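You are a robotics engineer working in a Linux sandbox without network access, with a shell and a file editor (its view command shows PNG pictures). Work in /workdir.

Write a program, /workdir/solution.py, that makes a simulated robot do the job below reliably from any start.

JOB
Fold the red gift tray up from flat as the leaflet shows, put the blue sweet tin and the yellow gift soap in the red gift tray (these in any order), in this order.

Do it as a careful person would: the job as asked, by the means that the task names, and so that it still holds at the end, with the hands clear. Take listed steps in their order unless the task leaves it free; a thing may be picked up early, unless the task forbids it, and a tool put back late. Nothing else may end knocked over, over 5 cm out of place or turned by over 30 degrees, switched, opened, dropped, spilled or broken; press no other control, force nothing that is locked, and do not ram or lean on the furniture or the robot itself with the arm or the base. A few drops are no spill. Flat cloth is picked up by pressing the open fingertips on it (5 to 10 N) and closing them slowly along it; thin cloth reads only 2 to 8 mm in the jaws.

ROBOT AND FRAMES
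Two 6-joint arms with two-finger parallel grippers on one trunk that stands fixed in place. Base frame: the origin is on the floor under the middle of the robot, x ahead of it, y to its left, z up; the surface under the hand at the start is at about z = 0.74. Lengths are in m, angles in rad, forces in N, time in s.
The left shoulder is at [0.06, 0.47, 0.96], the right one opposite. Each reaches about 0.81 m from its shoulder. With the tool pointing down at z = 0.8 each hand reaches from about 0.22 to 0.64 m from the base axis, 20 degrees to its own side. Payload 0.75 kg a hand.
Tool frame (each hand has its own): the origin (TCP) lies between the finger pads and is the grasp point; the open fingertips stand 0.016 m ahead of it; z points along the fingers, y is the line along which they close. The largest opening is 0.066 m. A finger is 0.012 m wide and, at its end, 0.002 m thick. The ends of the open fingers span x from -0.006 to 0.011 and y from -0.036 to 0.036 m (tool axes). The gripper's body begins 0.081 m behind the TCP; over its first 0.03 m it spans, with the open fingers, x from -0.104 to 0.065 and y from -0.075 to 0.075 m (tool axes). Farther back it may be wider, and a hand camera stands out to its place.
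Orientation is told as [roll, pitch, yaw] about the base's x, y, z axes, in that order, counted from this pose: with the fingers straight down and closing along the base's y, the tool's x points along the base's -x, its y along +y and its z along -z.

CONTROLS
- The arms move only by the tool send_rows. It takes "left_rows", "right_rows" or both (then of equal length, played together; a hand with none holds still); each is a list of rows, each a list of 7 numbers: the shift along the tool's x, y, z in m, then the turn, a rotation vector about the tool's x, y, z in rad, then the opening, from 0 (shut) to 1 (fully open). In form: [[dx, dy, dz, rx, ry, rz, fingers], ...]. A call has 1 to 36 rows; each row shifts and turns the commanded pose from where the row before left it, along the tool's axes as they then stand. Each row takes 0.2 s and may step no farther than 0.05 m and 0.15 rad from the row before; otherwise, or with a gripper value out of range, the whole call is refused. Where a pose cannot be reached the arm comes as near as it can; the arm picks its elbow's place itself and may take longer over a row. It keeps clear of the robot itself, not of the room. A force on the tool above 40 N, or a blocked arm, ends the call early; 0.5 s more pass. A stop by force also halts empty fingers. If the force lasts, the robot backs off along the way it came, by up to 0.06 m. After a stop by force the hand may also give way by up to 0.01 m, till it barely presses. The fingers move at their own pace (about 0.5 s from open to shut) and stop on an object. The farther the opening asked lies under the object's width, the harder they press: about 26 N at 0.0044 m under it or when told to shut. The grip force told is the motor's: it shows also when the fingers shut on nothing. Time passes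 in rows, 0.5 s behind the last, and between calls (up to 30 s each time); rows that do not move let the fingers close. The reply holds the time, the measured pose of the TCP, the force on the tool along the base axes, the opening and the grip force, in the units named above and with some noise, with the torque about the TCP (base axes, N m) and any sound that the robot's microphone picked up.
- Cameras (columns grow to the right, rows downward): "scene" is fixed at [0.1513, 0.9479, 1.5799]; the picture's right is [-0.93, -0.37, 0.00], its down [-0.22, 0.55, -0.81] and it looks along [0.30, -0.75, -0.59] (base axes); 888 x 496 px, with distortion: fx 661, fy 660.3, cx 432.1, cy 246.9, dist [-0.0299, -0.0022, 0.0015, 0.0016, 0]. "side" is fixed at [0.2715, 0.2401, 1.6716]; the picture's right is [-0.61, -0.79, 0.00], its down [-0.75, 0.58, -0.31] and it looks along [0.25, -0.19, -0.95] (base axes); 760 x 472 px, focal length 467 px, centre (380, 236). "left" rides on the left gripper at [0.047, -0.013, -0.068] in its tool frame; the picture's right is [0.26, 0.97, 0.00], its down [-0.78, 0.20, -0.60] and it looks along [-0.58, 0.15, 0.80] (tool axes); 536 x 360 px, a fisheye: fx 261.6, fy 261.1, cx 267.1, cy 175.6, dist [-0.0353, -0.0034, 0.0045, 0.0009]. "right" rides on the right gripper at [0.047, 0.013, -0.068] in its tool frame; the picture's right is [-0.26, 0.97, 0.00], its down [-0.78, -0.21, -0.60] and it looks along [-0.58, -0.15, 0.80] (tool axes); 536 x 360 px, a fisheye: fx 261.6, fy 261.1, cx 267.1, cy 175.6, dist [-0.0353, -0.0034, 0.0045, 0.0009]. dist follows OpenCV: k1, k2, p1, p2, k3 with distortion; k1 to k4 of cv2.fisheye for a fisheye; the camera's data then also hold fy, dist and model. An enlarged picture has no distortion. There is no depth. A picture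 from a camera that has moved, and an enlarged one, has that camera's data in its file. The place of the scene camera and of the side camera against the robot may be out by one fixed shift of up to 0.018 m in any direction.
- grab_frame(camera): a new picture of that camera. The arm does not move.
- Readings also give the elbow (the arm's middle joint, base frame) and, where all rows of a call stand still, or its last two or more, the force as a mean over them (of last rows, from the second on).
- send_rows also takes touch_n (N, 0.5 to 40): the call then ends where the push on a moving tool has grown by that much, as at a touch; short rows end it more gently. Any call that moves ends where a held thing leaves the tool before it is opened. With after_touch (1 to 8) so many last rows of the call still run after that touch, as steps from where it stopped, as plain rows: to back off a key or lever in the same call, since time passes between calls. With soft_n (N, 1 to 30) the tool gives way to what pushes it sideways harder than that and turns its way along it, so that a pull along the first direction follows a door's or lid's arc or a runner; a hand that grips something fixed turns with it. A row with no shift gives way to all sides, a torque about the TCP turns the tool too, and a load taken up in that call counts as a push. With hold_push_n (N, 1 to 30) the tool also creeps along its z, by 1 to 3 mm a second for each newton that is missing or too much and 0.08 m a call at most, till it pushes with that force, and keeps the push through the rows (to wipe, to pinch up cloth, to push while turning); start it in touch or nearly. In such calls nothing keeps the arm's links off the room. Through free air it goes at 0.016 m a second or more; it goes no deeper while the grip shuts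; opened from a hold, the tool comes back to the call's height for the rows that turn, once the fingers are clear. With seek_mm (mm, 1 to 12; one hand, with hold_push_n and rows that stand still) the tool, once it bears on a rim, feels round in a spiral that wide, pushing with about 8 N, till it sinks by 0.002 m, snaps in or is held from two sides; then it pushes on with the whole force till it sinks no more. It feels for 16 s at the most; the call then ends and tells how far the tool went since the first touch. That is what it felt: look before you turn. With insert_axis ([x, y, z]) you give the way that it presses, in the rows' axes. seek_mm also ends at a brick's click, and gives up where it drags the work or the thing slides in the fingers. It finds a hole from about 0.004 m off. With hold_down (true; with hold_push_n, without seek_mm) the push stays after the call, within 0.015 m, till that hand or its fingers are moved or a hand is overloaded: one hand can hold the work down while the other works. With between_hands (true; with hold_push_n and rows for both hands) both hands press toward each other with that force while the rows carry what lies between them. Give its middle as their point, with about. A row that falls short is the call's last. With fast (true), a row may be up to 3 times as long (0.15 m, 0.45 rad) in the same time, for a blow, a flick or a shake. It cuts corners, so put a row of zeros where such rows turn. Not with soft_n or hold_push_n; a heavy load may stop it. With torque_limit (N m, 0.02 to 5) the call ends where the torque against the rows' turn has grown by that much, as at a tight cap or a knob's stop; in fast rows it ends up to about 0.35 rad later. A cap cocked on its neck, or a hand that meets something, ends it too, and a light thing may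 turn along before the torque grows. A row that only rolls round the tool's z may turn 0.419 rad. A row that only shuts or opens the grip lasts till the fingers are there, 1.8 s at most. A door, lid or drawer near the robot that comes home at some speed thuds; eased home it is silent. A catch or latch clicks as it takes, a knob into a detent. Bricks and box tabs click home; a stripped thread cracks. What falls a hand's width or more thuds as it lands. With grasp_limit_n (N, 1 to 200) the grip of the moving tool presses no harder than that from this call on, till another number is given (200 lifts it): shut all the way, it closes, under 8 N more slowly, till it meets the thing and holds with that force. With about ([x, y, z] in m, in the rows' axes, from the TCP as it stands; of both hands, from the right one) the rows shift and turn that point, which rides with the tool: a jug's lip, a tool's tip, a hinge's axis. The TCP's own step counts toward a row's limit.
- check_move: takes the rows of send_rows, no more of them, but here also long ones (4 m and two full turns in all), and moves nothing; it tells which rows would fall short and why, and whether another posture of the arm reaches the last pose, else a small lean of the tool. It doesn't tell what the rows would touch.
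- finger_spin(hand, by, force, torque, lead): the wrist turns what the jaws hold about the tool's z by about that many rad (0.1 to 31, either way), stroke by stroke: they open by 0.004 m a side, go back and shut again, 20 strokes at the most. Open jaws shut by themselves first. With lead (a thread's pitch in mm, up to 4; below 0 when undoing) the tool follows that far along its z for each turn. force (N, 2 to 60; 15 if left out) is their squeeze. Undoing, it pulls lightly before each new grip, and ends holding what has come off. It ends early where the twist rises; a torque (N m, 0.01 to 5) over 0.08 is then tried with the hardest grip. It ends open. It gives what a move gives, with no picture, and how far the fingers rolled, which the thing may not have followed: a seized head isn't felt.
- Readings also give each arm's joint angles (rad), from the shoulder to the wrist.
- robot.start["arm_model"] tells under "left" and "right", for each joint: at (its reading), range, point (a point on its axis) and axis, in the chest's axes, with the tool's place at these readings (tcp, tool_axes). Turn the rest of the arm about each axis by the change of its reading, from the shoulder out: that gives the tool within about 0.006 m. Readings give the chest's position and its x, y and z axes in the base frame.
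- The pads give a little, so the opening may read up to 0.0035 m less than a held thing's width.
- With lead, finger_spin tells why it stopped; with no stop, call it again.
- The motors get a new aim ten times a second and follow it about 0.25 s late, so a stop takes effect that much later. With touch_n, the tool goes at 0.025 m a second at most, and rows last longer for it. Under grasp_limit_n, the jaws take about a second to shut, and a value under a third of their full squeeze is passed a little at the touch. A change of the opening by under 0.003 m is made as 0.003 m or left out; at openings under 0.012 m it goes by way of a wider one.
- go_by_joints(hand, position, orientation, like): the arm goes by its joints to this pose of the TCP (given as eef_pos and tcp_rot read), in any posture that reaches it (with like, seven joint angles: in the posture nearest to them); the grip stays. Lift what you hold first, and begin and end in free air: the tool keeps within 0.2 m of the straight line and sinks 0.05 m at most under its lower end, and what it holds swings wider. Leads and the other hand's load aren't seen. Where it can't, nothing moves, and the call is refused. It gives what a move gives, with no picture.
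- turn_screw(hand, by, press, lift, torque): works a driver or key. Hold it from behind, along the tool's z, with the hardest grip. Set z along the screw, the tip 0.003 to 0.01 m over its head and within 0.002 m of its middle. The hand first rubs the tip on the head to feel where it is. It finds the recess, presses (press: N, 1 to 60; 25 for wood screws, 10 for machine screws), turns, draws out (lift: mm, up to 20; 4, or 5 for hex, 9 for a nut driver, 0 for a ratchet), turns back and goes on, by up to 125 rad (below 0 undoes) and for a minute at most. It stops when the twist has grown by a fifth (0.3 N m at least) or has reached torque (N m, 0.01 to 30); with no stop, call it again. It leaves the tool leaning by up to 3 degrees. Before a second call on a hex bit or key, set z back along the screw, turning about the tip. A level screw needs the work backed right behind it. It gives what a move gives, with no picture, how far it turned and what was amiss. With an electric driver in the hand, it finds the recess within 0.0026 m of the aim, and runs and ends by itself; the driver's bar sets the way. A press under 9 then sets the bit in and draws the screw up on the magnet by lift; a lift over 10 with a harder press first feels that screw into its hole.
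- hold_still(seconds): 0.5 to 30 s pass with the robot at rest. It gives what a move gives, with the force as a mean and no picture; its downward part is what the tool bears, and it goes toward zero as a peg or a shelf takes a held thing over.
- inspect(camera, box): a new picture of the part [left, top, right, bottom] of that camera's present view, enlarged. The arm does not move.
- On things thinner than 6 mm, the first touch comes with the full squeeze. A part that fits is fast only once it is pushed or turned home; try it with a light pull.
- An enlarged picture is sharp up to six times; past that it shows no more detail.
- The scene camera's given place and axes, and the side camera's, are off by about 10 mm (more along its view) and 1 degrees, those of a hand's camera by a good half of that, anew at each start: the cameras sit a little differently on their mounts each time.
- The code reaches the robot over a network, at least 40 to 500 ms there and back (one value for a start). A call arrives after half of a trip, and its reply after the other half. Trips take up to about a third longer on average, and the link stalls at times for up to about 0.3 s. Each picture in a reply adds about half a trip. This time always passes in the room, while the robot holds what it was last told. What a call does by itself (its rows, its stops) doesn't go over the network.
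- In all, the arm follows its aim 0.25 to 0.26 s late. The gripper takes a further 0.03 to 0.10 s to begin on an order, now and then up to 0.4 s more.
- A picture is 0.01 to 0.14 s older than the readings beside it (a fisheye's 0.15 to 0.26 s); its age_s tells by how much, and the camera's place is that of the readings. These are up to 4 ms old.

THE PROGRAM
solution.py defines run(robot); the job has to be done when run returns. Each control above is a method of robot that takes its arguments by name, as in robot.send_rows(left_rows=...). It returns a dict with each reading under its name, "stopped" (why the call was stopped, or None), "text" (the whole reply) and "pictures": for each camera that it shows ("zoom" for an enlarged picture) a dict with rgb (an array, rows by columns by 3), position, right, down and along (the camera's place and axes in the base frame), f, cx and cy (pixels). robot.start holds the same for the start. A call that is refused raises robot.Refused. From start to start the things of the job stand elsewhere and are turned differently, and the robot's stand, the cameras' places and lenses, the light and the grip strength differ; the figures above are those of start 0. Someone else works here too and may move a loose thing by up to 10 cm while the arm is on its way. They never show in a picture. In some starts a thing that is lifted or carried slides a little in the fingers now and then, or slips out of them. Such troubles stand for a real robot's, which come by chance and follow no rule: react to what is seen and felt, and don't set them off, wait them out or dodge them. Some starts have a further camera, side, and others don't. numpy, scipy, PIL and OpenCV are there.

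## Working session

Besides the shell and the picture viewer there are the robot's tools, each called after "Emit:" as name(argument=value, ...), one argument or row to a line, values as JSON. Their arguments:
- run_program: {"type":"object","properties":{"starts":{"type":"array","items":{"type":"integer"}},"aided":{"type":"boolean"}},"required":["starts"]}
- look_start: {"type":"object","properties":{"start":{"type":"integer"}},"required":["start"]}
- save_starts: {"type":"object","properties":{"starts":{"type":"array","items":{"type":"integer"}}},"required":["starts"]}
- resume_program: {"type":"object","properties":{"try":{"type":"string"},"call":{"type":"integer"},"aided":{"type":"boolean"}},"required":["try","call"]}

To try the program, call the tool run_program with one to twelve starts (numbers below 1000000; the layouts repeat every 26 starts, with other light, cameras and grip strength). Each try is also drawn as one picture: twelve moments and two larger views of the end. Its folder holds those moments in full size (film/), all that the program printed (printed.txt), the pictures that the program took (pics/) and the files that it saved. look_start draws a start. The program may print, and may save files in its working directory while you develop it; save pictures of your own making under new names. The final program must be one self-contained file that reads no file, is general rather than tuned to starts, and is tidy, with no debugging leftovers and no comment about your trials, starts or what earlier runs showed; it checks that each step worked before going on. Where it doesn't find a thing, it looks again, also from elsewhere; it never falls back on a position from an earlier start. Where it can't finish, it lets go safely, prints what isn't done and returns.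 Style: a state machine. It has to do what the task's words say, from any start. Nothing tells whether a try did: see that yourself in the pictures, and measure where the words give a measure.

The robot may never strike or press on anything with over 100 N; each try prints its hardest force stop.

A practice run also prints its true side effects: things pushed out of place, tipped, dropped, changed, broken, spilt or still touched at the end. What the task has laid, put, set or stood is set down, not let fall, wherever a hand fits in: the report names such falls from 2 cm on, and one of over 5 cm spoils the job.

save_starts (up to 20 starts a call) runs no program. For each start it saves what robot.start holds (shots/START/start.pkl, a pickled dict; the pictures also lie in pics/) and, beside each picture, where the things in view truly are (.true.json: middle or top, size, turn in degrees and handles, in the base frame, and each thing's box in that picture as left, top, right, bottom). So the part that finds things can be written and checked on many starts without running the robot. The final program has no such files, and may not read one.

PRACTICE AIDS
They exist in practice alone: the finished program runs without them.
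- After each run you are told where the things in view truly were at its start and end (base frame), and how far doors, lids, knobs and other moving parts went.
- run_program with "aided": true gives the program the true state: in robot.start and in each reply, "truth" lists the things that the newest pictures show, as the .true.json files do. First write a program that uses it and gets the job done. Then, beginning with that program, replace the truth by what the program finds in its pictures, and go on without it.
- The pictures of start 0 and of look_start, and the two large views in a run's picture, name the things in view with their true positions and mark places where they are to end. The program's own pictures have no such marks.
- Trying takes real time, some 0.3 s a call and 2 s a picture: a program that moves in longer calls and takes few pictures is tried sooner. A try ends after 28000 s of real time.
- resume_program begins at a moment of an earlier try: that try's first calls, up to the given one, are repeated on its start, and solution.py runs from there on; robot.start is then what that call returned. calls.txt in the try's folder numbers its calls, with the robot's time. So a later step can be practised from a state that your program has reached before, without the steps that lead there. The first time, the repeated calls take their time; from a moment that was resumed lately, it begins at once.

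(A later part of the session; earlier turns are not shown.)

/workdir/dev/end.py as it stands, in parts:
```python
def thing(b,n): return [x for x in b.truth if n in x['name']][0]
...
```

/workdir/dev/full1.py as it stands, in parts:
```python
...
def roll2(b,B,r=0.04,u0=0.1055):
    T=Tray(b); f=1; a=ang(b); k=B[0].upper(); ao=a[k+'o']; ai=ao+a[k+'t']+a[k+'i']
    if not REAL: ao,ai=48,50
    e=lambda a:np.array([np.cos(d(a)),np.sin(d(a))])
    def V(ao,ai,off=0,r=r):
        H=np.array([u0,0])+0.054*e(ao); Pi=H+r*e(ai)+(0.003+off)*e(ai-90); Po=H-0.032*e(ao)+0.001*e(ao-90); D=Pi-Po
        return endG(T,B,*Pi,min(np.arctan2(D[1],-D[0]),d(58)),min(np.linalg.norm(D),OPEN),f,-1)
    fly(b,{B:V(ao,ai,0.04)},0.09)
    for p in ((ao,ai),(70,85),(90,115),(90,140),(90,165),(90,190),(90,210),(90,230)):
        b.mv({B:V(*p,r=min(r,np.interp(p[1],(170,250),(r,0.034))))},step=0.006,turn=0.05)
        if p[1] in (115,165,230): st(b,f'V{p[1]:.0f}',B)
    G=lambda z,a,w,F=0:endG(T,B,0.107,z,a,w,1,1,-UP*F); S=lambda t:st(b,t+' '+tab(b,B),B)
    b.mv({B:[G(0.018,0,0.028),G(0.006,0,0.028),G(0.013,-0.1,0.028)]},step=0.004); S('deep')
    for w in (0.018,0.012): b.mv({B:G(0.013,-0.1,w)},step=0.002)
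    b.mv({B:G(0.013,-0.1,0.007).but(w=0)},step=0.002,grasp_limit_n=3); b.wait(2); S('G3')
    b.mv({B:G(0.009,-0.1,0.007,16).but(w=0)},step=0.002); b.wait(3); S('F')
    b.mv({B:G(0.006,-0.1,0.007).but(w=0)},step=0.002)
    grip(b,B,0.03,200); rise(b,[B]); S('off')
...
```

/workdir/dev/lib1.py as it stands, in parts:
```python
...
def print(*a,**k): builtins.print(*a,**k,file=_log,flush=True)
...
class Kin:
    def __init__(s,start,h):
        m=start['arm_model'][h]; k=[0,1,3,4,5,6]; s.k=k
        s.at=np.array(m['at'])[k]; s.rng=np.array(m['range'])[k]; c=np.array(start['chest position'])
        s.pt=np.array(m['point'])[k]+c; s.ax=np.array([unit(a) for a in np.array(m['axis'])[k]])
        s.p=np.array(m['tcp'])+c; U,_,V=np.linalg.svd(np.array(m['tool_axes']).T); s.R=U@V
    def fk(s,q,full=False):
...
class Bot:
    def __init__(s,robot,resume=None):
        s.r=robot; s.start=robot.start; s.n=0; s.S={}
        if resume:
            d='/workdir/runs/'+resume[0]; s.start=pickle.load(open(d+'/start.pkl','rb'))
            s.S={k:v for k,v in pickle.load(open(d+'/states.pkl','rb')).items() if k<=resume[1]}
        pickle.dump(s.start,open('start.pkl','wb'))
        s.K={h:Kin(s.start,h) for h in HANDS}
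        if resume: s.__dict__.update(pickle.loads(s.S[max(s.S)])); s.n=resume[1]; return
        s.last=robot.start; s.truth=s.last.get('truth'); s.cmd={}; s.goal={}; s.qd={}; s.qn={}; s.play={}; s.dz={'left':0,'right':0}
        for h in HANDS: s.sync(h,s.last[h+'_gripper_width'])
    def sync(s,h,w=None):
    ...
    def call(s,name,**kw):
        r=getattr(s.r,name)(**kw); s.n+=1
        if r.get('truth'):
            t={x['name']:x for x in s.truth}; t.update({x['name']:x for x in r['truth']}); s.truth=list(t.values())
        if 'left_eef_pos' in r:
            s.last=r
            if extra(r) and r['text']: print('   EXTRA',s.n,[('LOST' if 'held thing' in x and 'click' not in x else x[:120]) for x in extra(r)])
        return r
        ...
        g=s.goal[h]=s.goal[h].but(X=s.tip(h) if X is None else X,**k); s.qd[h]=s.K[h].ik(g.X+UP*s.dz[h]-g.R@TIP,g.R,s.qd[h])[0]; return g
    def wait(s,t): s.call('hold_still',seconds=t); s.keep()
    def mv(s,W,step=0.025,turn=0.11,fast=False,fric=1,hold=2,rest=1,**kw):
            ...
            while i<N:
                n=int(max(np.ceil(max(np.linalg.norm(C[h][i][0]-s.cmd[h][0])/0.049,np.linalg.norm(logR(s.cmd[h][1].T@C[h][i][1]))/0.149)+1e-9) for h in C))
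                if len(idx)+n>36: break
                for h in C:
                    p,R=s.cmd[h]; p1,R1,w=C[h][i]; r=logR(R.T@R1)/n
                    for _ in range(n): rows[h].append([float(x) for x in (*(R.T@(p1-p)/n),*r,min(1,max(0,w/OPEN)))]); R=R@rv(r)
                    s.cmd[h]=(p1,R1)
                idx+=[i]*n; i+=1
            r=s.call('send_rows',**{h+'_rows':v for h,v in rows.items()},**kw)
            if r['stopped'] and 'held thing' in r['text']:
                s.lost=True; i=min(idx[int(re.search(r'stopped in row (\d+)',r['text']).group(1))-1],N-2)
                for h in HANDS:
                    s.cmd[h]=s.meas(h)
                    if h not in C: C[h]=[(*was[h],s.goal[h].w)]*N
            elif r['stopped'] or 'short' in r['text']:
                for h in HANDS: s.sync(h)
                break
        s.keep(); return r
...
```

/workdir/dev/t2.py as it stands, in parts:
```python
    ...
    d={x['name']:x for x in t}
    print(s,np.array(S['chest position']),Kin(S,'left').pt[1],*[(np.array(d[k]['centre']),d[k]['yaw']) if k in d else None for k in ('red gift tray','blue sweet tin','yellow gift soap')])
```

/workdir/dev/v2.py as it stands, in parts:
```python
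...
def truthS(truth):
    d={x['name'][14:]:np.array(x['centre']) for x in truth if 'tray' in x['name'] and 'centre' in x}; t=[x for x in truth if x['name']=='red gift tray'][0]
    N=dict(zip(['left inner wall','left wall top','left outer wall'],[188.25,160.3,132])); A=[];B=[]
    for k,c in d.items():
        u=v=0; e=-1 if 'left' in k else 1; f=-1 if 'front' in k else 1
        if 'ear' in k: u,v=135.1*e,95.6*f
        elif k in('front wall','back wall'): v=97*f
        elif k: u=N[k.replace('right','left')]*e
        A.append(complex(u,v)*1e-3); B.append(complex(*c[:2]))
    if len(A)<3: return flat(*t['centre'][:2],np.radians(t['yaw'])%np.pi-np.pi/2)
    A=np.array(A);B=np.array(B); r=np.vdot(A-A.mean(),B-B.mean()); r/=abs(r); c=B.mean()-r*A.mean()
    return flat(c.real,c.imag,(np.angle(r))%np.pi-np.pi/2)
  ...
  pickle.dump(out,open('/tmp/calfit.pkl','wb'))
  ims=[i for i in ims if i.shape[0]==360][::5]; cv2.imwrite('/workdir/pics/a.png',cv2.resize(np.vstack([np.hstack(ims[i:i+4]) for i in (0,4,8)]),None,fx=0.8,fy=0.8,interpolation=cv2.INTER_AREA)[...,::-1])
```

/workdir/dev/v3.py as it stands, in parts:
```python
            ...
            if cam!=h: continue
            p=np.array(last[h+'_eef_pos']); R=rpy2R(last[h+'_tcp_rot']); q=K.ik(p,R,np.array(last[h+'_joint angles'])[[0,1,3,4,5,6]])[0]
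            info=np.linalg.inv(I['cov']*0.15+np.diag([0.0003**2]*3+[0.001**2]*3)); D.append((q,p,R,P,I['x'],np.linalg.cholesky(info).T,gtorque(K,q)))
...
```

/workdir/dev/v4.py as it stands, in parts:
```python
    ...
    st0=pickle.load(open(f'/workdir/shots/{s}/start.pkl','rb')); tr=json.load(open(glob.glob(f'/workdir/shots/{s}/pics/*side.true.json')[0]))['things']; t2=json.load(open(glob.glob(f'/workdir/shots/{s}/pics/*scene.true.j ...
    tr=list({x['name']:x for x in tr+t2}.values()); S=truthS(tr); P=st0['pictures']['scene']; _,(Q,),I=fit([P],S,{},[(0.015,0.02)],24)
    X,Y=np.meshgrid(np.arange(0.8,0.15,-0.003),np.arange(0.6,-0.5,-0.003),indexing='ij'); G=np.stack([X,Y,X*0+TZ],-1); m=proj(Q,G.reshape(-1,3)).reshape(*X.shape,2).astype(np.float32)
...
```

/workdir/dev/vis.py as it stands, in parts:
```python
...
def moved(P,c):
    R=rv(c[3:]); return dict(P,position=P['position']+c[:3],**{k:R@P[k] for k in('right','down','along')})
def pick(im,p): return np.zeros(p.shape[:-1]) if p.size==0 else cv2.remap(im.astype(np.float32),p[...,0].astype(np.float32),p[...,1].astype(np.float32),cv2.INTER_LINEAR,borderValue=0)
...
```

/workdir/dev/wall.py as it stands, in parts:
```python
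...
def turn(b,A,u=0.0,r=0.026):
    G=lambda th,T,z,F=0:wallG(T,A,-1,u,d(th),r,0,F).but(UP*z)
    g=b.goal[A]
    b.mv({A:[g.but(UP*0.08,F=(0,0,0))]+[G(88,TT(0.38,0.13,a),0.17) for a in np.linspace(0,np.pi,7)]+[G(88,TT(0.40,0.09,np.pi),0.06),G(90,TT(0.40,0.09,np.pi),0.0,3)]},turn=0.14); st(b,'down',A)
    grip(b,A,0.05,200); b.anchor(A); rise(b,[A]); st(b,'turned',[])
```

```bash
mkdir -p /workdir/src && cd /workdir/src && cat > a_arm.py <<'E'
"""Folds the red gift tray up from its flat blank and puts the sweet tin and the gift soap in it.

The job is a state machine (class Job). Its hub, 'survey', measures the tray and the two gifts in
fresh pictures and picks the first step that is still open, so every step is checked before the
next one begins, and a step that did not hold is simply done again.
"""
import re
from collections import Counter
from dataclasses import dataclass, replace
from itertools import product

import cv2
import numpy as np
from scipy.optimize import least_squares
from scipy.spatial import cKDTree
from scipy.spatial.transform import Rotation

# ------------------------------------------------------------------------------------ geometry

HANDS = ('left', 'right')
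SIDE = {'left': 1, 'right': -1}
OTHER = {'left': 'right', 'right': 'left'}
AHEAD, LEFT, UP = np.eye(3)
TABLE = 0.74
OPEN = 0.066
TIP = np.array([0.0025, 0.0, 0.016])        # middle between the fingertips, in the tool frame
FINGERS_DOWN = np.diag([-1.0, 1.0, -1.0])
DEG = np.pi / 180


class Trouble(Exception):
    """A step cannot go on; the job lets go, looks again and decides anew."""


def norm(vector):
    return float(np.linalg.norm(vector))


def unit(vector):
    return np.asarray(vector, float) / max(norm(vector), 1e-9)


def turned(rotation_vector):
    return cv2.Rodrigues(np.asarray(rotation_vector, float))[0]


def turn_of(matrix):
    return Rotation.from_matrix(matrix).as_rotvec()


def pointing(fingers, closing):
    """The tool's axes for fingers that point one way and close along another."""
    z = unit(fingers)
    y = unit(closing - z * (closing @ z))
    return np.column_stack([np.cross(y, z), y, z])


@dataclass(frozen=True)
class Pose:
    """Where the fingertips are to be, how far apart, and with what force they are to push."""
    tip: np.ndarray
    rot: np.ndarray
    width: float = 0.0
    force: np.ndarray = 0.0

    def but(self, shift=0.0, **changes):
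        return replace(self, **{'tip': self.tip + shift, **changes})

    def finger(self, toward):
        """The tip of the finger that lies on the given side."""
        closing = self.rot[:, 1]
        return self.tip + np.sign(closing @ toward) * closing * self.width / 2

    def by_finger(self, toward):
        """This pose, shifted so that the finger on the given side stands where the middle was."""
        return self.but(self.tip - self.finger(toward))

    def blend(self, other, share):
        return Pose(self.tip + share * (other.tip - self.tip),
                    self.rot @ turned(share * turn_of(self.rot.T @ other.rot)),
                    self.width + share * (other.width - self.width),
                    self.force + share * (other.force - self.force))


class Frame:
    """Axes on the table top: x across the tray, away from the robot; y along it, to the left."""

    def __init__(self, x, y, yaw):
        self.yaw = yaw
        self.origin = np.array([x, y, TABLE])
        self.axes = turned(UP * yaw)
        self.across, self.along = self.axes.T[:2]

    def at(self, x, y, z):
        return self.origin + self.axes @ (x, y, z)

    def local(self, point):
        return (point - self.origin) @ self.axes

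    def blend(self, other, share):
        x, y, _ = self.origin + share * (other.origin - self.origin)
        return Frame(x, y, self.yaw + share * (other.yaw - self.yaw))


# ---------------------------------------------------------------------------------------- arms

def box_surface(*spans):
    grid = np.meshgrid(*[np.linspace(a, b, int((b - a) / 0.008) + 2) for a, b in spans])
    points = np.stack([g.ravel() for g in grid], 1)
    return points[np.any([np.isclose(points[:, i], e) for i, s in enumerate(spans) for e in s], 0)]


GRIPPER_BODY = np.vstack([box_surface((-0.022, 0.022), (-0.075, 0.075), (-0.100, -0.072)),
                          box_surface((0.030, 0.065), (-0.030, 0.030), (-0.100, -0.060)),
                          box_surface((-0.104, -0.020), (-0.028, 0.028), (-0.140, -0.085)),
                          box_surface((-0.035, 0.035), (-0.040, 0.040), (-0.220, -0.100))]) - TIP
FINGER = np.array([(side * (0.006 + 0.29 * min(back, 0.065)), y, -back)
                   for back in np.linspace(0, 0.088, 15) for side in (-1, 0, 1)
                   for y in (0.087 * back, 0.002 + min(0.47 * back, 0.03))])
JOINTS = [0, 1, 3, 4, 5, 6]                             # the third listed joint does not exist
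STIFFNESS = np.array([100, 200, 300, 40, 60, 20.0])     # N m / rad
FRICTION_LAG = np.array([3, 15, 8, 5, 5, 4]) * 1e-3     # rad
SAG = np.array([-1, -7, 0, -3, -1, 0]) * 1e-3           # rad


def hand_points(pose):
    finger = FINGER + (0, pose.width / 2, 0)
    return np.vstack([GRIPPER_BODY, finger, finger * (1, -1, 1)]) @ pose.rot.T + pose.tip


def room_gap(pose):
    """The room between the gripper's body and the table, the leaflet and the robot's stand."""
    x, _, z = (GRIPPER_BODY @ pose.rot.T + pose.tip).T
    return np.min([z - TABLE, 0.61 + 0.45 * (z - TABLE) - x, np.maximum(x - 0.18, z - 0.86)])


class Arm:
    """One arm: its kinematics, the errors of its readings, and what it was last told."""

    def __init__(self, start, hand):
        model = start['arm_model'][hand]
        chest, axes = np.array(start['chest position']), np.array(start['chest axes'])
        self.hand = hand
        self.home = np.array(model['at'])[JOINTS]
        self.limits = np.array(model['range'])[JOINTS].T
        self.points = np.array(model['point'])[JOINTS] @ axes + chest
        self.axes = np.array([unit(a) for a in np.array(model['axis'])[JOINTS] @ axes])
        self.tcp = np.array(model['tcp']) @ axes + chest
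        self.rot = Rotation.from_matrix((np.array(model['tool_axes']) @ axes).T).as_matrix()
        self.shoulder = self.points[1]
        self.errors = np.zeros(15)      # joint offsets, base shift, camera shift, camera turn
        self.lead = {way: SAG + way * FRICTION_LAG for way in (1, -1)}
        self.take(start)
        self.resync()
        self.goal = self.pose
        picture = start['pictures'][hand]
        tcp, rot = self.read
        self.camera_place = (picture['position'] - tcp) @ rot
        self.camera_axes = rot.T @ camera_axes(picture)

    def chain(self, q):
        """The TCP, the tool's axes, and each joint's point and axis."""
        rot, shift, points, axes = np.eye(3), np.zeros(3), [], []
        for point, axis, angle in zip(self.points, self.axes, q - self.home):
            points.append(rot @ point + shift)
            axes.append(rot @ axis)
            rot = rot @ turned(axis * angle)
            shift = points[-1] - rot @ point
        return rot @ self.tcp + shift, rot @ self.rot, np.array(points), np.array(axes)

    def solve(self, tcp, rot, q, offsets=0.0):
        """Joint readings near q that give this TCP, or None."""
        for _ in range(60):
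            now, now_rot, points, axes = self.chain(q + offsets)
            miss = np.r_[tcp - now, 0.3 * cv2.Rodrigues(rot @ now_rot.T)[0].ravel()]
            if norm(miss) < 5e-5:
                break
            jacobian = np.vstack([np.cross(axes, now - points).T, 0.3 * axes.T])
            step = jacobian.T @ np.linalg.solve(jacobian @ jacobian.T + 2e-5 * np.eye(6), miss)
            q = np.clip(q + step * min(1, 0.4 / np.abs(step).max()), *self.limits)
        return q if norm(miss) < 1e-3 else None

    def true_pose(self, q, errors=None):
        errors = self.errors if errors is None else errors
        tcp, rot = self.chain(q + errors[:6])[:2]
        return Pose(tcp + rot @ TIP + errors[6:9], rot)

    def true_camera(self, q, errors=None):
        errors = self.errors if errors is None else errors
        pose = self.true_pose(q, errors)
        return (pose.tip + pose.rot @ (self.camera_place + errors[9:12] - TIP),
                pose.rot @ turned(errors[12:]) @ self.camera_axes)

    def joints_for(self, pose, near=None):
        """Joint readings for a true pose, near the given ones or else with the elbow up."""
        tcp = pose.tip - pose.rot @ TIP - self.errors[6:9]
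        if near is None:
            bearing = [np.arctan2(*(p - self.shoulder)[1::-1]) for p in (tcp, self.tcp)]
            near = np.array([self.home[0] + (bearing[0] - bearing[1]) * self.axes[0, 2],
                             0.5, 1.0, 0.0, 1.4, 0.0])
            _, rot, _, axes = self.chain(near)
            rest = rot.T @ pose.rot
            roll = np.arctan2(rest[1, 0] - rest[0, 1], rest[0, 0] + rest[1, 1])
            near[5] = np.clip(roll * np.sign(axes[5] @ rot[:, 2]), -3, 3)
        return self.solve(tcp, pose.rot, near, self.errors[:6])

    def command_for(self, q, force, sliding):
        """The TCP to ask for, so that the soft joints come to q and push with the force."""
        tcp, rot, points, axes = self.chain(q)
        torques = np.cross(axes, tcp + rot @ TIP - points) @ (force + np.zeros(3))
        lead = (self.lead[1] * (1 + sliding) + self.lead[-1] * (1 - sliding)) / 2
        return self.chain(q + torques / STIFFNESS + lead)[:2]

    def learn_lag(self):
        """After a move through free air: adapts the lead that beats each joint's friction."""
        for way, lead in self.lead.items():
            lead += 0.6 * np.clip(self.q_goal - self.q, -0.01, 0.01) * (self.sliding == way)
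            np.clip(lead, SAG + way * FRICTION_LAG - 0.015, SAG + way * FRICTION_LAG + 0.015, lead)

    def take(self, reply):
        def reading(name):
            return np.array(reply[f'{self.hand}_{name}'])
        self.read = (reading('eef_pos'),
                     Rotation.from_euler('xyz', reading('tcp_rot')).as_matrix() @ FINGERS_DOWN)
        q = reading('joint angles')[JOINTS]
        exact = self.solve(*self.read, q)
        self.q = q if exact is None else exact
        self.width = float(reading('gripper_width'))
        self.torque = reading('torque')

    def resync(self):
        """After a stop the robot takes the pose where it stands as the commanded one."""
        self.command, self.q_goal, self.sliding = self.read, self.q, np.zeros(6)

    def anchor(self):
        """Takes the place that the fingertips have really got to as the goal."""
        self.goal = self.goal.but(tip=self.pose.tip)
        q = self.joints_for(self.goal, self.q)
        self.q_goal = self.q if q is None else q
        return self.goal

    @property
    def pose(self):
        return self.true_pose(self.q).but(width=min(self.width, OPEN))

    def solid(self, pose, q):
        """Points on the hand, and along the forearm."""
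        points = self.chain(q)[2]
        return hand_points(pose), np.linspace(points[2], points[4], 12)


def arm_gap(one, other):
    (hand, forearm), (other_hand, other_forearm) = one, other
    tree, other_tree = cKDTree(hand), cKDTree(other_hand)
    return min(tree.query(other_hand, distance_upper_bound=0.1)[0].min(),
               tree.query(other_forearm)[0].min() - 0.045,
               other_tree.query(forearm)[0].min() - 0.045)


class Body:
    """Moves both arms along true fingertip poses."""

    def __init__(self, robot):
        self.robot = robot
        self.arms = {hand: Arm(robot.start, hand) for hand in HANDS}
        self.lost_hold = False

    def call(self, control, **arguments):
        try:
            reply = getattr(self.robot, control)(**arguments)
        except self.robot.Refused as refusal:
            raise Trouble(f'{control} was refused: {refusal}')
        if 'left_eef_pos' in reply:
            for arm in self.arms.values():
                arm.take(reply)
        return reply

    def wait(self, seconds):
        self.call('hold_still', seconds=seconds)

    def margin(self, hand, poses, other=None):
        """How much room is left along these poses; negative where they are out of reach."""
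        arm, fellow = self.arms[hand], self.arms[OTHER[hand]]
        q = fellow.q_goal if other is None else fellow.joints_for(other)
        if q is None:
            return -1.0
        obstacle, q, least = fellow.solid(other or fellow.goal, q), None, 0.03
        for pose in poses:
            q = arm.joints_for(pose, q)
            if q is None:
                return -1.0
            least = min(least, arm_gap(arm.solid(pose, q), obstacle), room_gap(pose) + 0.01,
                        0.01 + 0.05 * (arm.limits[1, 5] - abs(q[5])), 0.06 * (q[2] - 0.1))
        return least

    def move(self, paths, step=0.025, turn=0.11, unstick=True, dwell=2, rest=True, **options):
        """Takes each hand through its poses, in rows no longer than step and turn."""
        paths = {hand: [self.arms[hand].goal] + (path if isinstance(path, list) else [path])
                 for hand, path in paths.items()}
        counts = np.max([[int(np.ceil(max(norm(b.tip - a.tip) / step, norm(b.force - a.force) / 6,
                                          norm(turn_of(a.rot.T @ b.rot)) / turn, 1) - 1e-6))
                          for a, b in zip(path, path[1:])] for path in paths.values()], 0)
        commands, ends = {}, {}
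        for hand, path in paths.items():
            arm, commands[hand] = self.arms[hand], []
            q, sliding = arm.q_goal, arm.sliding
            for a, b, count in zip(path, path[1:], counts):
                for share in np.arange(1, count + 1) / count:
                    pose, before = a.blend(b, share), q
                    q = arm.joints_for(pose, q)
                    if q is None:
                        raise Trouble(f'the {hand} hand cannot reach {pose.tip.round(3)}')
                    sliding = np.clip((q - before) / 0.0015, -1, 1) * unstick
                    commands[hand].append((*arm.command_for(q, pose.force, sliding), pose.width))
            commands[hand] += commands[hand][-1:] * dwell
            commands[hand] += [(*arm.command_for(q, pose.force, 0), pose.width)] * rest
            ends[hand] = path[-1], q, sliding
        for hand, end in ends.items():
            arm = self.arms[hand]
            arm.goal, arm.q_goal, arm.sliding = end
        self.play(commands, options)

    def play(self, commands, options):
        """Sends commanded poses as rows; goes on where a springy hold gave way."""
        total, done = len(next(iter(commands.values()))), 0
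        idle = {hand: [(*arm.command, arm.goal.width)] * total for hand, arm in self.arms.items()}
        self.lost_hold = False
        while done < total:
            rows, sources = {hand: [] for hand in commands}, []
            while done < total:
                steps = {hand: (self.arms[hand].command, path[done])
                         for hand, path in commands.items()}
                parts = 1 + int(max(max(norm(b[0] - a[0]) / 0.049,
                                        norm(turn_of(a[1].T @ b[1])) / 0.149)
                                    for a, b in steps.values()))
                if len(sources) + parts > 36:
                    break
                for hand, ((tcp, rot), (new_tcp, new_rot, width)) in steps.items():
                    twist = turn_of(rot.T @ new_rot) / parts
                    for part in range(parts):
                        shift = (new_tcp - tcp) @ rot @ turned(twist * part) / parts
                        rows[hand].append(np.r_[shift, twist, np.clip(width / OPEN, 0, 1)].tolist())
                    self.arms[hand].command = new_tcp, new_rot
                sources += [done] * parts
                done += 1
            reply = self.call('send_rows', **{f'{h}_rows': r for h, r in rows.items()}, **options)
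            row = re.search(r'stopped in row (\d+)', reply['text'])
            if reply['stopped'] and row and 'held thing' in reply['text']:
                self.lost_hold = True
                done = max(0, min(sources[int(row.group(1)) - 1], total - 2))
                commands = {**idle, **commands}
                for arm in self.arms.values():
                    arm.command = arm.read
            elif reply['stopped'] or 'out of reach' in reply['text']:
                for hand, arm in self.arms.items():
                    if reply['stopped'] or f'{hand} hand out of reach' in reply['text']:
                        arm.resync()
                    arm.goal, arm.q_goal = arm.pose.but(width=arm.goal.width), arm.q
                raise Trouble(reply['stopped'] or 'a pose was out of reach')

    def grip(self, hand, width, limit=200):
        arm = self.arms[hand]
        arm.goal = arm.goal.but(width=width)
        self.play({hand: [(*arm.command, width)]}, {'grasp_limit_n': limit})
        return arm.width

    def rise(self, hands, height=0.1):
        """Takes the force off and goes straight up."""
        slack = {hand: self.arms[hand].goal.but(force=0.0) for hand in hands}
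        self.move({hand: [pose, above(pose, height)] for hand, pose in slack.items()},
                  dwell=0, rest=False)

    def fly(self, goals, height=0.1):
        """Rises, swings over to each goal along a line in joint space, and comes down on it."""
        paths = {}
        for hand, goal in goals.items():
            arm = self.arms[hand]
            first, last = above(arm.goal, height), above(goal, height)
            start, end = arm.joints_for(first, arm.q_goal), arm.joints_for(last)
            if start is None or end is None:
                raise Trouble(f'the {hand} hand finds no way to {goal.tip.round(3)}')
            paths[hand] = [first]
            for share in np.arange(1, 7) / 6:
                rot = arm.true_pose(start + share * (end - start)).rot
                paths[hand].append(first.blend(last, share).but(rot=rot))
                if arm.joints_for(paths[hand][-1], start + share * (end - start)) is None:
                    paths[hand][-1] = paths[hand][-1].but(
                        tip=arm.true_pose(start + share * (end - start)).tip)
            paths[hand].append(goal)
        self.move(paths, step=0.04, turn=0.14)
        for hand in goals:
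            self.arms[hand].learn_lag()

    def creep(self, goals, lead, tolerance=0.002):
        """Closes the level gap that friction leaves to each goal, by a lead at the most."""
        for _ in range(4):
            misses = {h: (goal.tip - self.arms[h].pose.tip) * (1, 1, 0) for h, goal in goals.items()}
            if max(map(norm, misses.values())) < tolerance:
                break
            ahead = {h: self.arms[h].goal.tip + misses[h] - goal.tip for h, goal in goals.items()}
            self.move({h: goal.but(unit(ahead[h]) * min(norm(ahead[h]), lead))
                       for h, goal in goals.items()}, step=0.004, unstick=False, rest=False)


def above(pose, height):
    return pose.but(UP * max(0, TABLE + height - pose.tip[2]), force=0.0)


E
cat > b_vision.py <<'E'
# -------------------------------------------------------------------------------------- vision

def camera_axes(picture):
    return np.column_stack([picture[name] for name in ('right', 'down', 'along')])


class View:
    """A picture with its camera; doubt is how far the camera's place and axes may be off."""

    def __init__(self, picture, place, axes, doubt):
        self.lens, self.place, self.axes, self.doubt = picture, place, axes, doubt
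        self.rgb = cv2.GaussianBlur(picture['rgb'].astype(np.float32), (0, 0), 0.7)
        self.size = self.rgb.shape[1::-1]
        self.colours = {}

    def project(self, points, nudge=np.zeros(6)):
        """Pixels of points, for the camera shifted and turned by nudge."""
        x, y, z = ((points - self.place - nudge[:3]) @ turned(nudge[3:]) @ self.axes).T
        lens = self.lens
        if lens.get('model') == 'fisheye':
            radius = np.hypot(x, y) + 1e-9
            angle = np.minimum(np.arctan2(radius, z), 1.5)
            scale = angle * np.polyval([*lens['dist'][::-1], 1], angle ** 2) / radius
            x, y = x * scale, y * scale
        else:
            x, y = (np.clip(c / np.maximum(z, 1e-3), -1.3, 1.3) for c in (x, y))
            k1, k2, p1, p2, k3 = lens.get('dist', np.zeros(5))
            r2 = x * x + y * y
            scale = np.polyval([k3, k2, k1, 1], r2)
            x, y = (x * scale + 2 * p1 * x * y + p2 * (r2 + 2 * x * x),
                    y * scale + 2 * p2 * x * y + p1 * (r2 + 2 * y * y))
        return np.stack([lens['cx'] + lens['f'] * x, lens['cy'] + lens.get('fy', lens['f']) * y], -1)

    def colour(self, name):
        """How far each pixel has the colour (0 to 1), and the evidence for it (-1 to 1).

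        The evidence is zero on dark pixels, where the arms may hide what lies behind them.
        """
        if name not in self.colours:
            white = np.percentile(self.rgb[::4, ::4].min(-1), 90)
            bright = self.rgb[::4, ::4][self.rgb[::4, ::4].min(-1) >= white].mean(0)
            r, g, b = np.moveaxis(self.rgb / bright, -1, 0)
            strength = {'red': lambda: (r - np.maximum(g, b)) / (r + 0.06) / 0.37,
                        'blue': lambda: np.minimum((b - r) / (b + 0.12) / 0.36,
                                                   (b - g) / (b + 0.12) / 0.15),
                        'yellow': lambda: np.minimum((g - b) / (g + 0.12) / 0.24,
                                                     (g / (r + 0.01) - 0.4) / 0.25)}[name]()
            share = np.clip(0.5 + 1.3 * (strength - 1), 0, 1)
            plain = np.maximum(r, np.maximum(g, b)) > 0.4
            self.colours[name] = share, np.where((share > 0.5) | plain, 2 * share - 1, 0)
        return self.colours[name]


def sample(image, pixels):
    if pixels.size == 0:
        return np.zeros(pixels.shape[:-1])
    return cv2.remap(image.astype(np.float32), pixels.astype(np.float32), None, cv2.INTER_LINEAR)


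class Shape:
    """A thing of one colour made of flat faces; found by fitting its outline to pictures."""

    def __init__(self, name, colour, faces, spacing):
        self.name, self.colour, self.points = name, colour, np.vstack(faces)
        ends = np.cumsum([len(face) for face in faces])
        self.loops = [np.arange(end - len(face), end) for face, end in zip(faces, ends)]
        marks = []
        for loop in self.loops:
            for a, b in zip(loop, np.roll(loop, -1)):
                count = round(norm(self.points[a] - self.points[b]) / spacing)
                marks += [(a, b, (k + 0.5) / count) for k in range(count)]
        self.first, self.second, self.share = map(np.array, zip(*marks))

    def corners(self, state):
        return self.points @ frame_of(state).axes.T + (state['x'], state['y'], TABLE + state['z'])

    def marks(self, corners, further=0.0):
        """Evenly spaced points on all edges."""
        first = corners[self.first]
        return first + (corners[self.second] - first) * (self.share[:, None] + further)

    def fill(self, size, corners, to_pixels):
        mask = np.zeros(size[::-1], np.uint8)
        between = np.linspace(0, 1, 4, endpoint=False)[:, None]
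        rims = [corners[loop, None] + between * (corners[np.roll(loop, -1)] - corners[loop])[:, None]
                for loop in self.loops]
        pixels = (to_pixels(np.vstack(rims).reshape(-1, 3)) * 16).astype(np.int32)
        for loop in self.loops:
            cv2.fillPoly(mask, [pixels[4 * loop[0]:4 * loop[-1] + 4]], 1, shift=4)
        return mask

    def outline(self, view, corners, nudge):
        """The marks on the silhouette: their numbers, pixels and outward normals."""
        pixels = view.project(self.marks(corners), nudge)
        along = view.project(self.marks(corners, 0.01), nudge) - pixels
        normals = along[:, ::-1] * (1, -1) / (np.linalg.norm(along, axis=1, keepdims=True) + 1e-9)
        mask = self.fill(view.size, corners, lambda points: view.project(points, nudge))
        ahead, behind = (sample(mask, pixels[:, None] + normals[:, None] * way).mean(1)
                         for way in ([[2], [4]], [[-2], [-4]]))
        keep = (np.abs(ahead - behind) > 0.7) & np.all(
            (pixels > 5) & (pixels < np.subtract(view.size, 6)), 1)
        return np.flatnonzero(keep), pixels[keep], (normals * np.sign(behind - ahead)[:, None])[keep]

    def edges(self, view, pixels, normals, reach):
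        """Along each normal: the offset of the nearest colour edge, if found, if in plain sight."""
        offsets = np.arange(-reach - 2, reach + 2.1, 0.5)
        lines = pixels[:, None] + normals[:, None] * offsets[:, None]
        share, evidence = (sample(image, lines) for image in view.colour(self.colour))
        crossing = ((share[:, 4:-5] >= 0.5) & (share[:, 5:-4] < 0.5)
                    & (evidence[:, :-9] > 0.2) & (evidence[:, 9:] < -0.4))
        best = np.argmin(np.where(crossing, np.abs(offsets[4:-5]), 1e3), 1)
        rows, middle = np.arange(len(pixels)), len(offsets) // 2
        inner, outer = share[rows, best + 4], share[rows, best + 5]
        plain = (np.abs(evidence[:, [middle - 6, middle + 6]]) > 0.3).all(1)
        return (offsets[best + 4] + 0.5 * (inner - 0.5) / np.maximum(inner - outer, 1e-3),
                crossing[rows, best], plain | crossing[rows, best])

    def aim(self, view, state, reach):
        """The turn of the camera, within reach pixels, that lays the outline on the thing."""
        _, pixels, normals = self.outline(view, self.corners(state), np.zeros(6))
        evidence = view.colour(self.colour)[1]
        shifts = np.array(list(product(np.arange(-reach, reach + 1, 3.0), repeat=2)))[:, None]
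        scores = (sample(evidence, pixels - 4 * normals + shifts)
                  - sample(evidence, pixels + 4 * normals + shifts)).sum(1)
        right, down = shifts[np.argmax(scores), 0] / view.lens['f']
        return np.r_[0, 0, 0, view.axes @ (down, -right, 0)]

    def fit(self, views, state, doubts, search=0):
        """Refines the named parts of the state, and the cameras, by the edges in the views."""
        count = len(doubts)
        spread = np.r_[list(doubts.values()), np.repeat([view.doubt for view in views], 3)]
        change = np.zeros(len(spread))
        if search:
            change[count:] = np.concatenate([self.aim(view, state, search) for view in views])

        def unpack(values):
            return ({**state, **{key: state[key] + v for key, v in zip(doubts, values)}},
                    values[count:].reshape(-1, 6))

        def misses(values):
            trial, nudges = unpack(values)
            marks = self.marks(self.corners(trial))
            return np.concatenate([((view.project(marks[numbers], nudge) - pixels) * normals).sum(1)
                                   for view, nudge, (numbers, pixels, normals)
                                   in zip(views, nudges, targets)])

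        for reach in (14, 14, 9, 9, 6, 4, 3, 3):
            trial, nudges = unpack(change)
            targets, seen = [], 0
            for view, nudge in zip(views, nudges):
                numbers, pixels, normals = self.outline(view, self.corners(trial), nudge)
                offsets, found, plain = self.edges(view, pixels, normals, reach)
                targets.append([a[found] for a in (numbers, pixels + normals * offsets[:, None],
                                                   normals)])
                seen += plain.sum()
            miss = misses(change)
            slopes = np.stack([misses(change + 1e-5 * e) - miss
                               for e in np.eye(len(change))], 1) / 1e-5
            step = np.zeros(len(change))
            for _ in range(4):
                weights = 0.5 / (1 + ((miss + slopes @ step) * 4 / reach) ** 2)
                certainty = slopes.T @ (slopes * weights[:, None]) + np.diag(spread ** -2.0)
                step = -np.linalg.solve(certainty, slopes.T @ (weights * miss) + change / spread ** 2)
            change = change + step
        good = int((np.abs(miss + slopes @ step) < 1.5).sum())
        return Fit(*unpack(change), good, good / max(seen, 1), certainty)

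    def overlap(self, views, state):
        """The evidence for the colour, summed over the silhouette."""
        corners = self.corners(state)
        return sum(view.colour(self.colour)[1][self.fill(view.size, corners, view.project) > 0].sum()
                   for view in views)

    def search(self, views, state, yaws):
        """The place and turn on the whole table at which the silhouette matches best."""
        cell, corners = 0.004, self.corners(state)
        level, half = corners[:, 2].mean(), int(np.ptp(corners[:, :2], axis=0).max() / cell * 0.7) + 12
        xs, ys = np.arange(0.2, 0.76, cell), np.arange(-0.45, 0.55, cell)
        grid = np.stack(np.meshgrid(xs, ys, level, indexing='ij'), -1).reshape(-1, 3)
        maps = [sample(view.colour(self.colour)[1], view.project(grid).reshape(len(xs), -1, 2))
                for view in views]
        best = -np.inf, state
        for yaw in yaws:
            corners, scores = self.corners({**state, 'yaw': yaw}), 0
            for view, evidence in zip(views, maps):
                def on_map(points, eye=view.place):
                    hits = eye + (points - eye) * (eye[2] - level) / (eye[2] - points[:, 2:])
                    return (hits[:, 1::-1] - (state['y'], state['x'])) / cell + half
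                inside = self.fill((2 * half + 1,) * 2, corners, on_map)
                ring = cv2.dilate(inside, np.ones((7, 7), np.uint8)) - inside
                scores = scores + cv2.filter2D(evidence, -1, inside / inside.sum() - ring / ring.sum(),
                                               borderType=cv2.BORDER_CONSTANT)
            row, column = np.unravel_index(np.argmax(scores), scores.shape)
            if scores[row, column] > best[0]:
                best = scores[row, column], {**state, 'x': xs[row], 'y': ys[column], 'yaw': yaw}
        return best[1]


@dataclass
class Fit:
    state: dict
    nudges: np.ndarray      # for each view, the shift and turn of its camera
    good: int               # marks that lie on an edge in a picture
    share: float            # ... out of those in plain sight
    certainty: np.ndarray


def frame_of(state):
    return Frame(state['x'], state['y'], state['yaw'])


def prism(name, colour, outline, height):
    low, high = (np.column_stack([outline, np.full(len(outline), z)]) for z in (0, height))
    sides = [np.array([low[k - 1], low[k], high[k], high[k - 1]]) for k in range(len(low))]
    return Shape(name, colour, [high] + sides, 0.005)


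WALL_HINGE, WALL = 0.071, 0.052             # half the base's width; the height of all walls
EAR_HINGE, END_HINGE = 0.1033, 0.1058       # distances from the middle, along the tray
FLAP_EDGE, CARD = 0.213, 0.0016
WALLS = {'near wall': -1, 'far wall': 1}


class Blank(Shape):
    """The tray: panels that hang on each other by creases. Its state holds each crease's angle."""

    def __init__(self):
        self.panels = {'base': (None, None, None)}      # parent, a point on the crease, its axis
        faces = [[(-71, -105.8), (71, -105.8), (71, 105.8), (-71, 105.8)]]
        for wall, side in WALLS.items():
            self.panels[wall] = 'base', side * WALL_HINGE * AHEAD, -side * LEFT
            faces.append(np.multiply([(71, -103.3), (123, -103.3), (123, 103.3), (71, 103.3)], (side, 1)))
            for hand, end in SIDE.items():
                self.panels[f'{wall} {hand} ear'] = wall, end * EAR_HINGE * LEFT, end * AHEAD
                faces.append(np.multiply([(72.6, 103.3), (121.4, 103.3), (117.7, 146), (105.4, 169.6),
                                          (76.5, 169.6), (73, 165.5)], (side, end)))
        for hand, end in SIDE.items():
            parent = 'base'
            for part, y0, y1, x0, x1 in (('outer', 105.8, 157.8, 71.4, 71.4),
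                                         ('top', 157.8, 162.6, 68.6, 68.4),
                                         ('inner', 162.6, 213.0, 68.4, 65.5)):
                self.panels[f'{hand} {part}'] = parent, end * y0 / 1000 * LEFT, end * AHEAD
                faces.append(np.multiply([(-x0, y0), (x0, y0), (x1, y1), (-x1, y1)], (1, end)))
                parent = f'{hand} {part}'
        self.creases = list(self.panels)[1:]
        super().__init__('red gift tray', 'red',
                         [np.pad(np.array(face) / 1000, ((0, 0), (0, 1))) for face in faces], 0.006)

    def corners(self, state):
        base = frame_of(state)
        placed, corners = {'base': (base.axes, base.at(0, 0, CARD / 2 + state['z']))}, []
        for (name, (parent, point, axis)), loop in zip(self.panels.items(), self.loops):
            if parent:
                (rot, shift), fold = placed[parent], turned(axis * state[name])
                placed[name] = rot @ fold, shift + rot @ (point - fold @ point)
            corners.append(self.points[loop] @ placed[name][0].T + placed[name][1])
        return np.vstack(corners)


TRAY = Blank()
TIN = prism('blue sweet tin', 'blue',
            [(0.027 * np.cos(a), 0.027 * np.sin(a)) for a in np.arange(0, 360, 22.5) * DEG], 0.04)
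SOAP = prism('yellow gift soap', 'yellow',
             [(-0.0375, -0.025), (0.0375, -0.025), (0.0375, 0.025), (-0.0375, 0.025)], 0.032)


E
cat > tv1.py <<'E'
import pickle,json,glob,time,sys
exec(open('a_arm.py').read()+open('b_vision.py').read())
np.set_printoptions(precision=3,suppress=True,linewidth=200)
def truth(s):
    o={}
    for f in glob.glob(f'/workdir/shots/{s}/pics/*.true.json'):
        for x in json.load(open(f))['things']: o[x['name']]=x
    return o
def draw(v,sh,S,nudge,im):
    for u,w in v.project(sh.marks(sh.corners(S)),nudge): cv2.circle(im,(int(np.clip(u,-9,999)*16),int(np.clip(w,-9,999)*16)),8,(0,255,0),-1,shift=4)
if __name__=='__main__':
  ims=[]
  for s in range(26):
    st=pickle.load(open(f'/workdir/shots/{s}/start.pkl','rb')); T=truth(s); o=f'{s:2d}'; t0=time.time()
    for cam in sys.argv[1:]:
      if cam not in st['pictures']: continue
      P=st['pictures'][cam]; v=View(P,P['position'],camera_axes(P),(0.0005,0.001))
      for sh,yaws in ((TRAY,np.arange(-60,61,5)*DEG),(TIN,[0]),(SOAP,np.arange(0,180,15)*DEG)):
        S=dict(x=0.45,y=0,z=0,yaw=0,**{k:0 for k in TRAY.creases}); S=sh.search([v],S,yaws); S=sh.search([v],S,[S['yaw']] if sh is TRAY else yaws)
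        f=sh.fit([v],S,dict(x=0.02,y=0.02,yaw=0.3 if sh is not TIN else 1e-3)); t=T.get(sh.name); S=f.state
        if t: o+=f" | {(S['x']-t['centre'][0])*1000:4.0f} {(S['y']-t['centre'][1])*1000:4.0f} {(S['yaw']/DEG-t['yaw']+(0 if sh is TRAY else 90))%180-90 if sh is not TIN else 0:3.0f} {f.good:3d} {f.share:.2f}"
    print(o,f'{time.time()-t0:.1f}s')
E
python tv1.py scene; python - <<'E'
import json,glob
for x in json.load(open(glob.glob('/workdir/shots/0/pics/*scene.true.json')[0]))['things']:
    if 'tray' not in x['name']: print(x)
E
```

```text
 0 |   -9   -3  -0 207 1.00 |   -8   -3   0  30 0.23 |  -11    0   6  75 0.76 0.4s
 1 |    4    7   0 109 0.56 |   -4   -9   0  66 0.46 |   10  -23 -89  32 0.44 0.4s
 2 |  -21   -1  -0 115 0.57 |   85 -789   0   0 0.00 |  -25   10   9  54 0.58 0.4s
 3 |   -0  -26  -1 176 0.84 |   -4  -20   0  43 0.46 |   -4  -43  -2  75 0.82 0.4s
 4 |    8   23   1  97 0.47 |    7   57   0  75 0.57 |   14   21   0  87 0.84 0.4s
 5 |   16    5  -1 119 0.95 |   22    7   0  82 0.53 |   11    1  -2  92 0.88 0.4s
 6 |    2   -1  -1 204 1.00 |    9    8   0  78 0.49 |   -8   -5  -0 117 0.82 0.4s
 7 |   28  -49   2  92 0.46 |   25  -39   0  86 0.73 |   36  -97   2  80 0.82 0.4s
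 8 |   24  -33  -0 137 0.75 |   -4  -19   0  40 0.40 |   34  -52   0 137 0.83 0.4s
 9 |    0  -15  -1 138 0.72 |   -5  -67   0  62 0.36 |   -5  -19   1  80 0.82 0.4s
10 |  -13   -2   1 206 1.00 |  -14    0   0  80 0.57 |  -10   -2   2  90 0.88 0.4s
11 |    9    5   0 153 0.81 |    2   -6   0  42 0.33 |   12    5   0 102 0.86 0.4s
12 |   -3    2  -0 187 0.89 |   -2   -3   0  94 0.59 |   -3    3  -0  96 0.91 0.4s
13 |   -3    7  -1 206 0.99 |   -7  -39   0  44 0.29 |   -7    5   0  87 0.85 0.4s
14 |   11   16   1 164 0.90 |   72  -30   0   0 0.00 |   14   17   0  88 0.92 0.4s
15 |   15    5  -0 165 0.83 |   24   22   0  96 0.66 |   20    5  -2  82 0.85 0.4s
16 |   25   25   1 194 0.99 |   26   34   0  83 0.66 |  119  709 -39   0 0.00 0.4s
17 |   15  -28   1 147 0.82 |   12  -22   0  36 0.23 |   22  -37  -2  75 0.80 0.4s
18 |    9    2   0 178 0.89 |   13    1   0  41 0.36 |   10   -7   1 136 0.88 0.4s
19 |   -9   22  -1  96 0.49 |   -7   54   0  94 0.64 |  -12   12  -1  85 0.84 0.4s
20 |    5  -31  -0 168 0.82 |    9  -31   0  77 0.48 |    9  -49   1  84 0.90 0.4s
21 |    7    5  -0 209 1.00 |   10    6   0  65 0.79 |    6    4  -2  60 0.65 0.4s
22 |  -14   21   0 152 0.92 |  226   69   0   0 0.00 |  -11   17  -1  90 0.81 0.4s
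23 |   -3    9   1 175 0.84 |   -9   26   0  76 0.58 |   -2    9   1  92 0.80 0.4s
24 |   -6   20  -0 156 0.75 |   -2   18   0  23 0.17 |   -8   39   2  77 0.65 0.4s
25 |   12    4  -1 209 1.00 |   13  -35   0  40 0.28 |    9    2  -2  91 0.86 0.4s
{'name': 'blue sweet tin', 'centre': [0.573, 0.367, 0.76], 'size': [0.054, 0.054, 0.04], 'yaw': 164.0, 'tilt': 0, 'foot_top_z': [0.74, 0.78], 'box': [307, 385, 344, 428]}
{'name': 'yellow gift soap', 'centre': [0.567, -0.242, 0.756], 'size': [0.075, 0.05, 0.032], 'yaw': -6.0, 'tilt': 0, 'foot_top_z': [0.74, 0.772], 'box': [441, 198, 480, 228]}
```

```bash
cd /workdir/src && cat > tv2.py <<'E'
from tv1 import *
ims=[]
for s in range(26):
    st=pickle.load(open(f'/workdir/shots/{s}/start.pkl','rb')); T=truth(s)
    P=st['pictures']['scene']; v=View(P,P['position'],camera_axes(P),(0.015,0.02))
    t=T['red gift tray']; S=dict(x=t['centre'][0],y=t['centre'][1],z=0,yaw=(t['yaw']-90)*DEG,**{k:0 for k in TRAY.creases})
    f=TRAY.fit([v],S,{},30); n=f.nudges[0]; v.place=v.place+n[:3]; v.axes=turned(n[3:])@v.axes; v.doubt=(0.0005,0.001); o=f'{s:2d} {f.good} {f.share:.2f}'; col=[]
    for sh,yaws in ((TIN,[0]),(SOAP,np.arange(0,180,15)*DEG)):
        S=dict(x=0.45,y=0,z=0,yaw=0); S=sh.search([v],S,yaws); S=sh.search([v],S,yaws)
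        f=sh.fit([v],S,dict(x=0.02,y=0.02,yaw=0.3 if sh is not TIN else 1e-3)); t=T.get(sh.name); S=f.state
        o+=f" | {(S['x']-t['centre'][0])*1000:4.0f} {(S['y']-t['centre'][1])*1000:4.0f} {(S['yaw']/DEG-t['yaw']+90)%180-90 if sh is not TIN else 0:3.0f} {f.good:3d} {f.share:.2f}"
        u,w=v.project(np.array([t['centre']]))[0]; g=lambda im:cv2.resize(cv2.getRectSubPix(im,(64,64),(float(u),float(w))),None,fx=1.5,fy=1.5)
        e=v.colour(sh.colour)[1]; col.append(np.hstack([g(P['rgb']),g(np.repeat(((e+1)*127).astype(np.uint8)[...,None],3,2))]))
    ims.append(np.hstack(col)); print(o)
ims+=[ims[0]*0]*2; cv2.imwrite('/workdir/pics/a.png',np.vstack([np.hstack(ims[i:i+4]) for i in range(0,28,4)])[...,::-1])
E
python tv2.py
```

```text
 0 203 0.99 |   -1   -0   0  34 0.25 |    3    0   5  81 0.85
 1 194 0.99 |  -15  -38   0  48 0.35 |    3   -0   0  67 0.89
 2 210 1.00 |    0    3   0  23 0.19 |   -0   -1   6  75 0.77
 3 210 1.00 |   -0   -2   0  26 0.27 |    0    0  -4  71 0.76
 4 212 1.00 |    1    4   0  44 0.36 |   -3   -2  -1  56 0.56
 5 126 1.00 |    4    3   0  76 0.49 |   -0   -1  -2  94 0.90
 6 206 1.00 |    0    4   0  72 0.43 |    0   -1   0 119 0.85
 7 205 0.99 |    3   -4   0  61 0.55 |   -1    1  -3  86 0.89
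 8 185 1.00 |    6   -2   0  75 0.52 |   -2    1   1 132 0.82
 9 184 0.97 |   -9  -36   0  90 0.51 |    1   -2   1  83 0.87
10 205 1.00 |    2    5   0  89 0.60 |    0   -1   1  90 0.88
11 193 1.00 |   -7  -24   0  44 0.36 |    0   -3  -0  95 0.83
12 208 1.00 |   -9  -21   0  78 0.50 |   -2   -1  -1  96 0.91
13 208 1.00 |   -7  -37   0  44 0.31 |    0   -0   1  90 0.89
14 184 1.00 |   60  -62   0   0 0.00 |   -3   -2   0  85 0.89
15 208 1.00 |    1    2   0  75 0.52 |   -1   -0  -4  65 0.71
16 194 1.00 |    1    3   0  73 0.57 |   87  669 -39   0 0.00
17 171 1.00 |    2    0   0  32 0.20 |    1   -1  -3  76 0.79
18 200 0.99 |    3    0   0  43 0.40 |   -2    3   0 128 0.87
19 203 1.00 |   -2    4   0  89 0.60 |    4   -3  -1  75 0.76
20 206 0.99 |   -0   -0   0  75 0.48 |    2    1   5  83 0.87
21 208 1.00 |    0    1   0  67 0.80 |   -1   -2  -2  48 0.59
22 158 1.00 |  238   29   0   0 0.00 |   -1   -2  -0  86 0.81
23 209 1.00 |   -0    4   0  69 0.55 |    0    1   0  96 0.86
24 208 1.00 |    6   -3   0  25 0.17 |   -3    3   1  80 0.74
25 208 1.00 |   -5  -34   0  56 0.35 |    2   -1  -1  91 0.84
```

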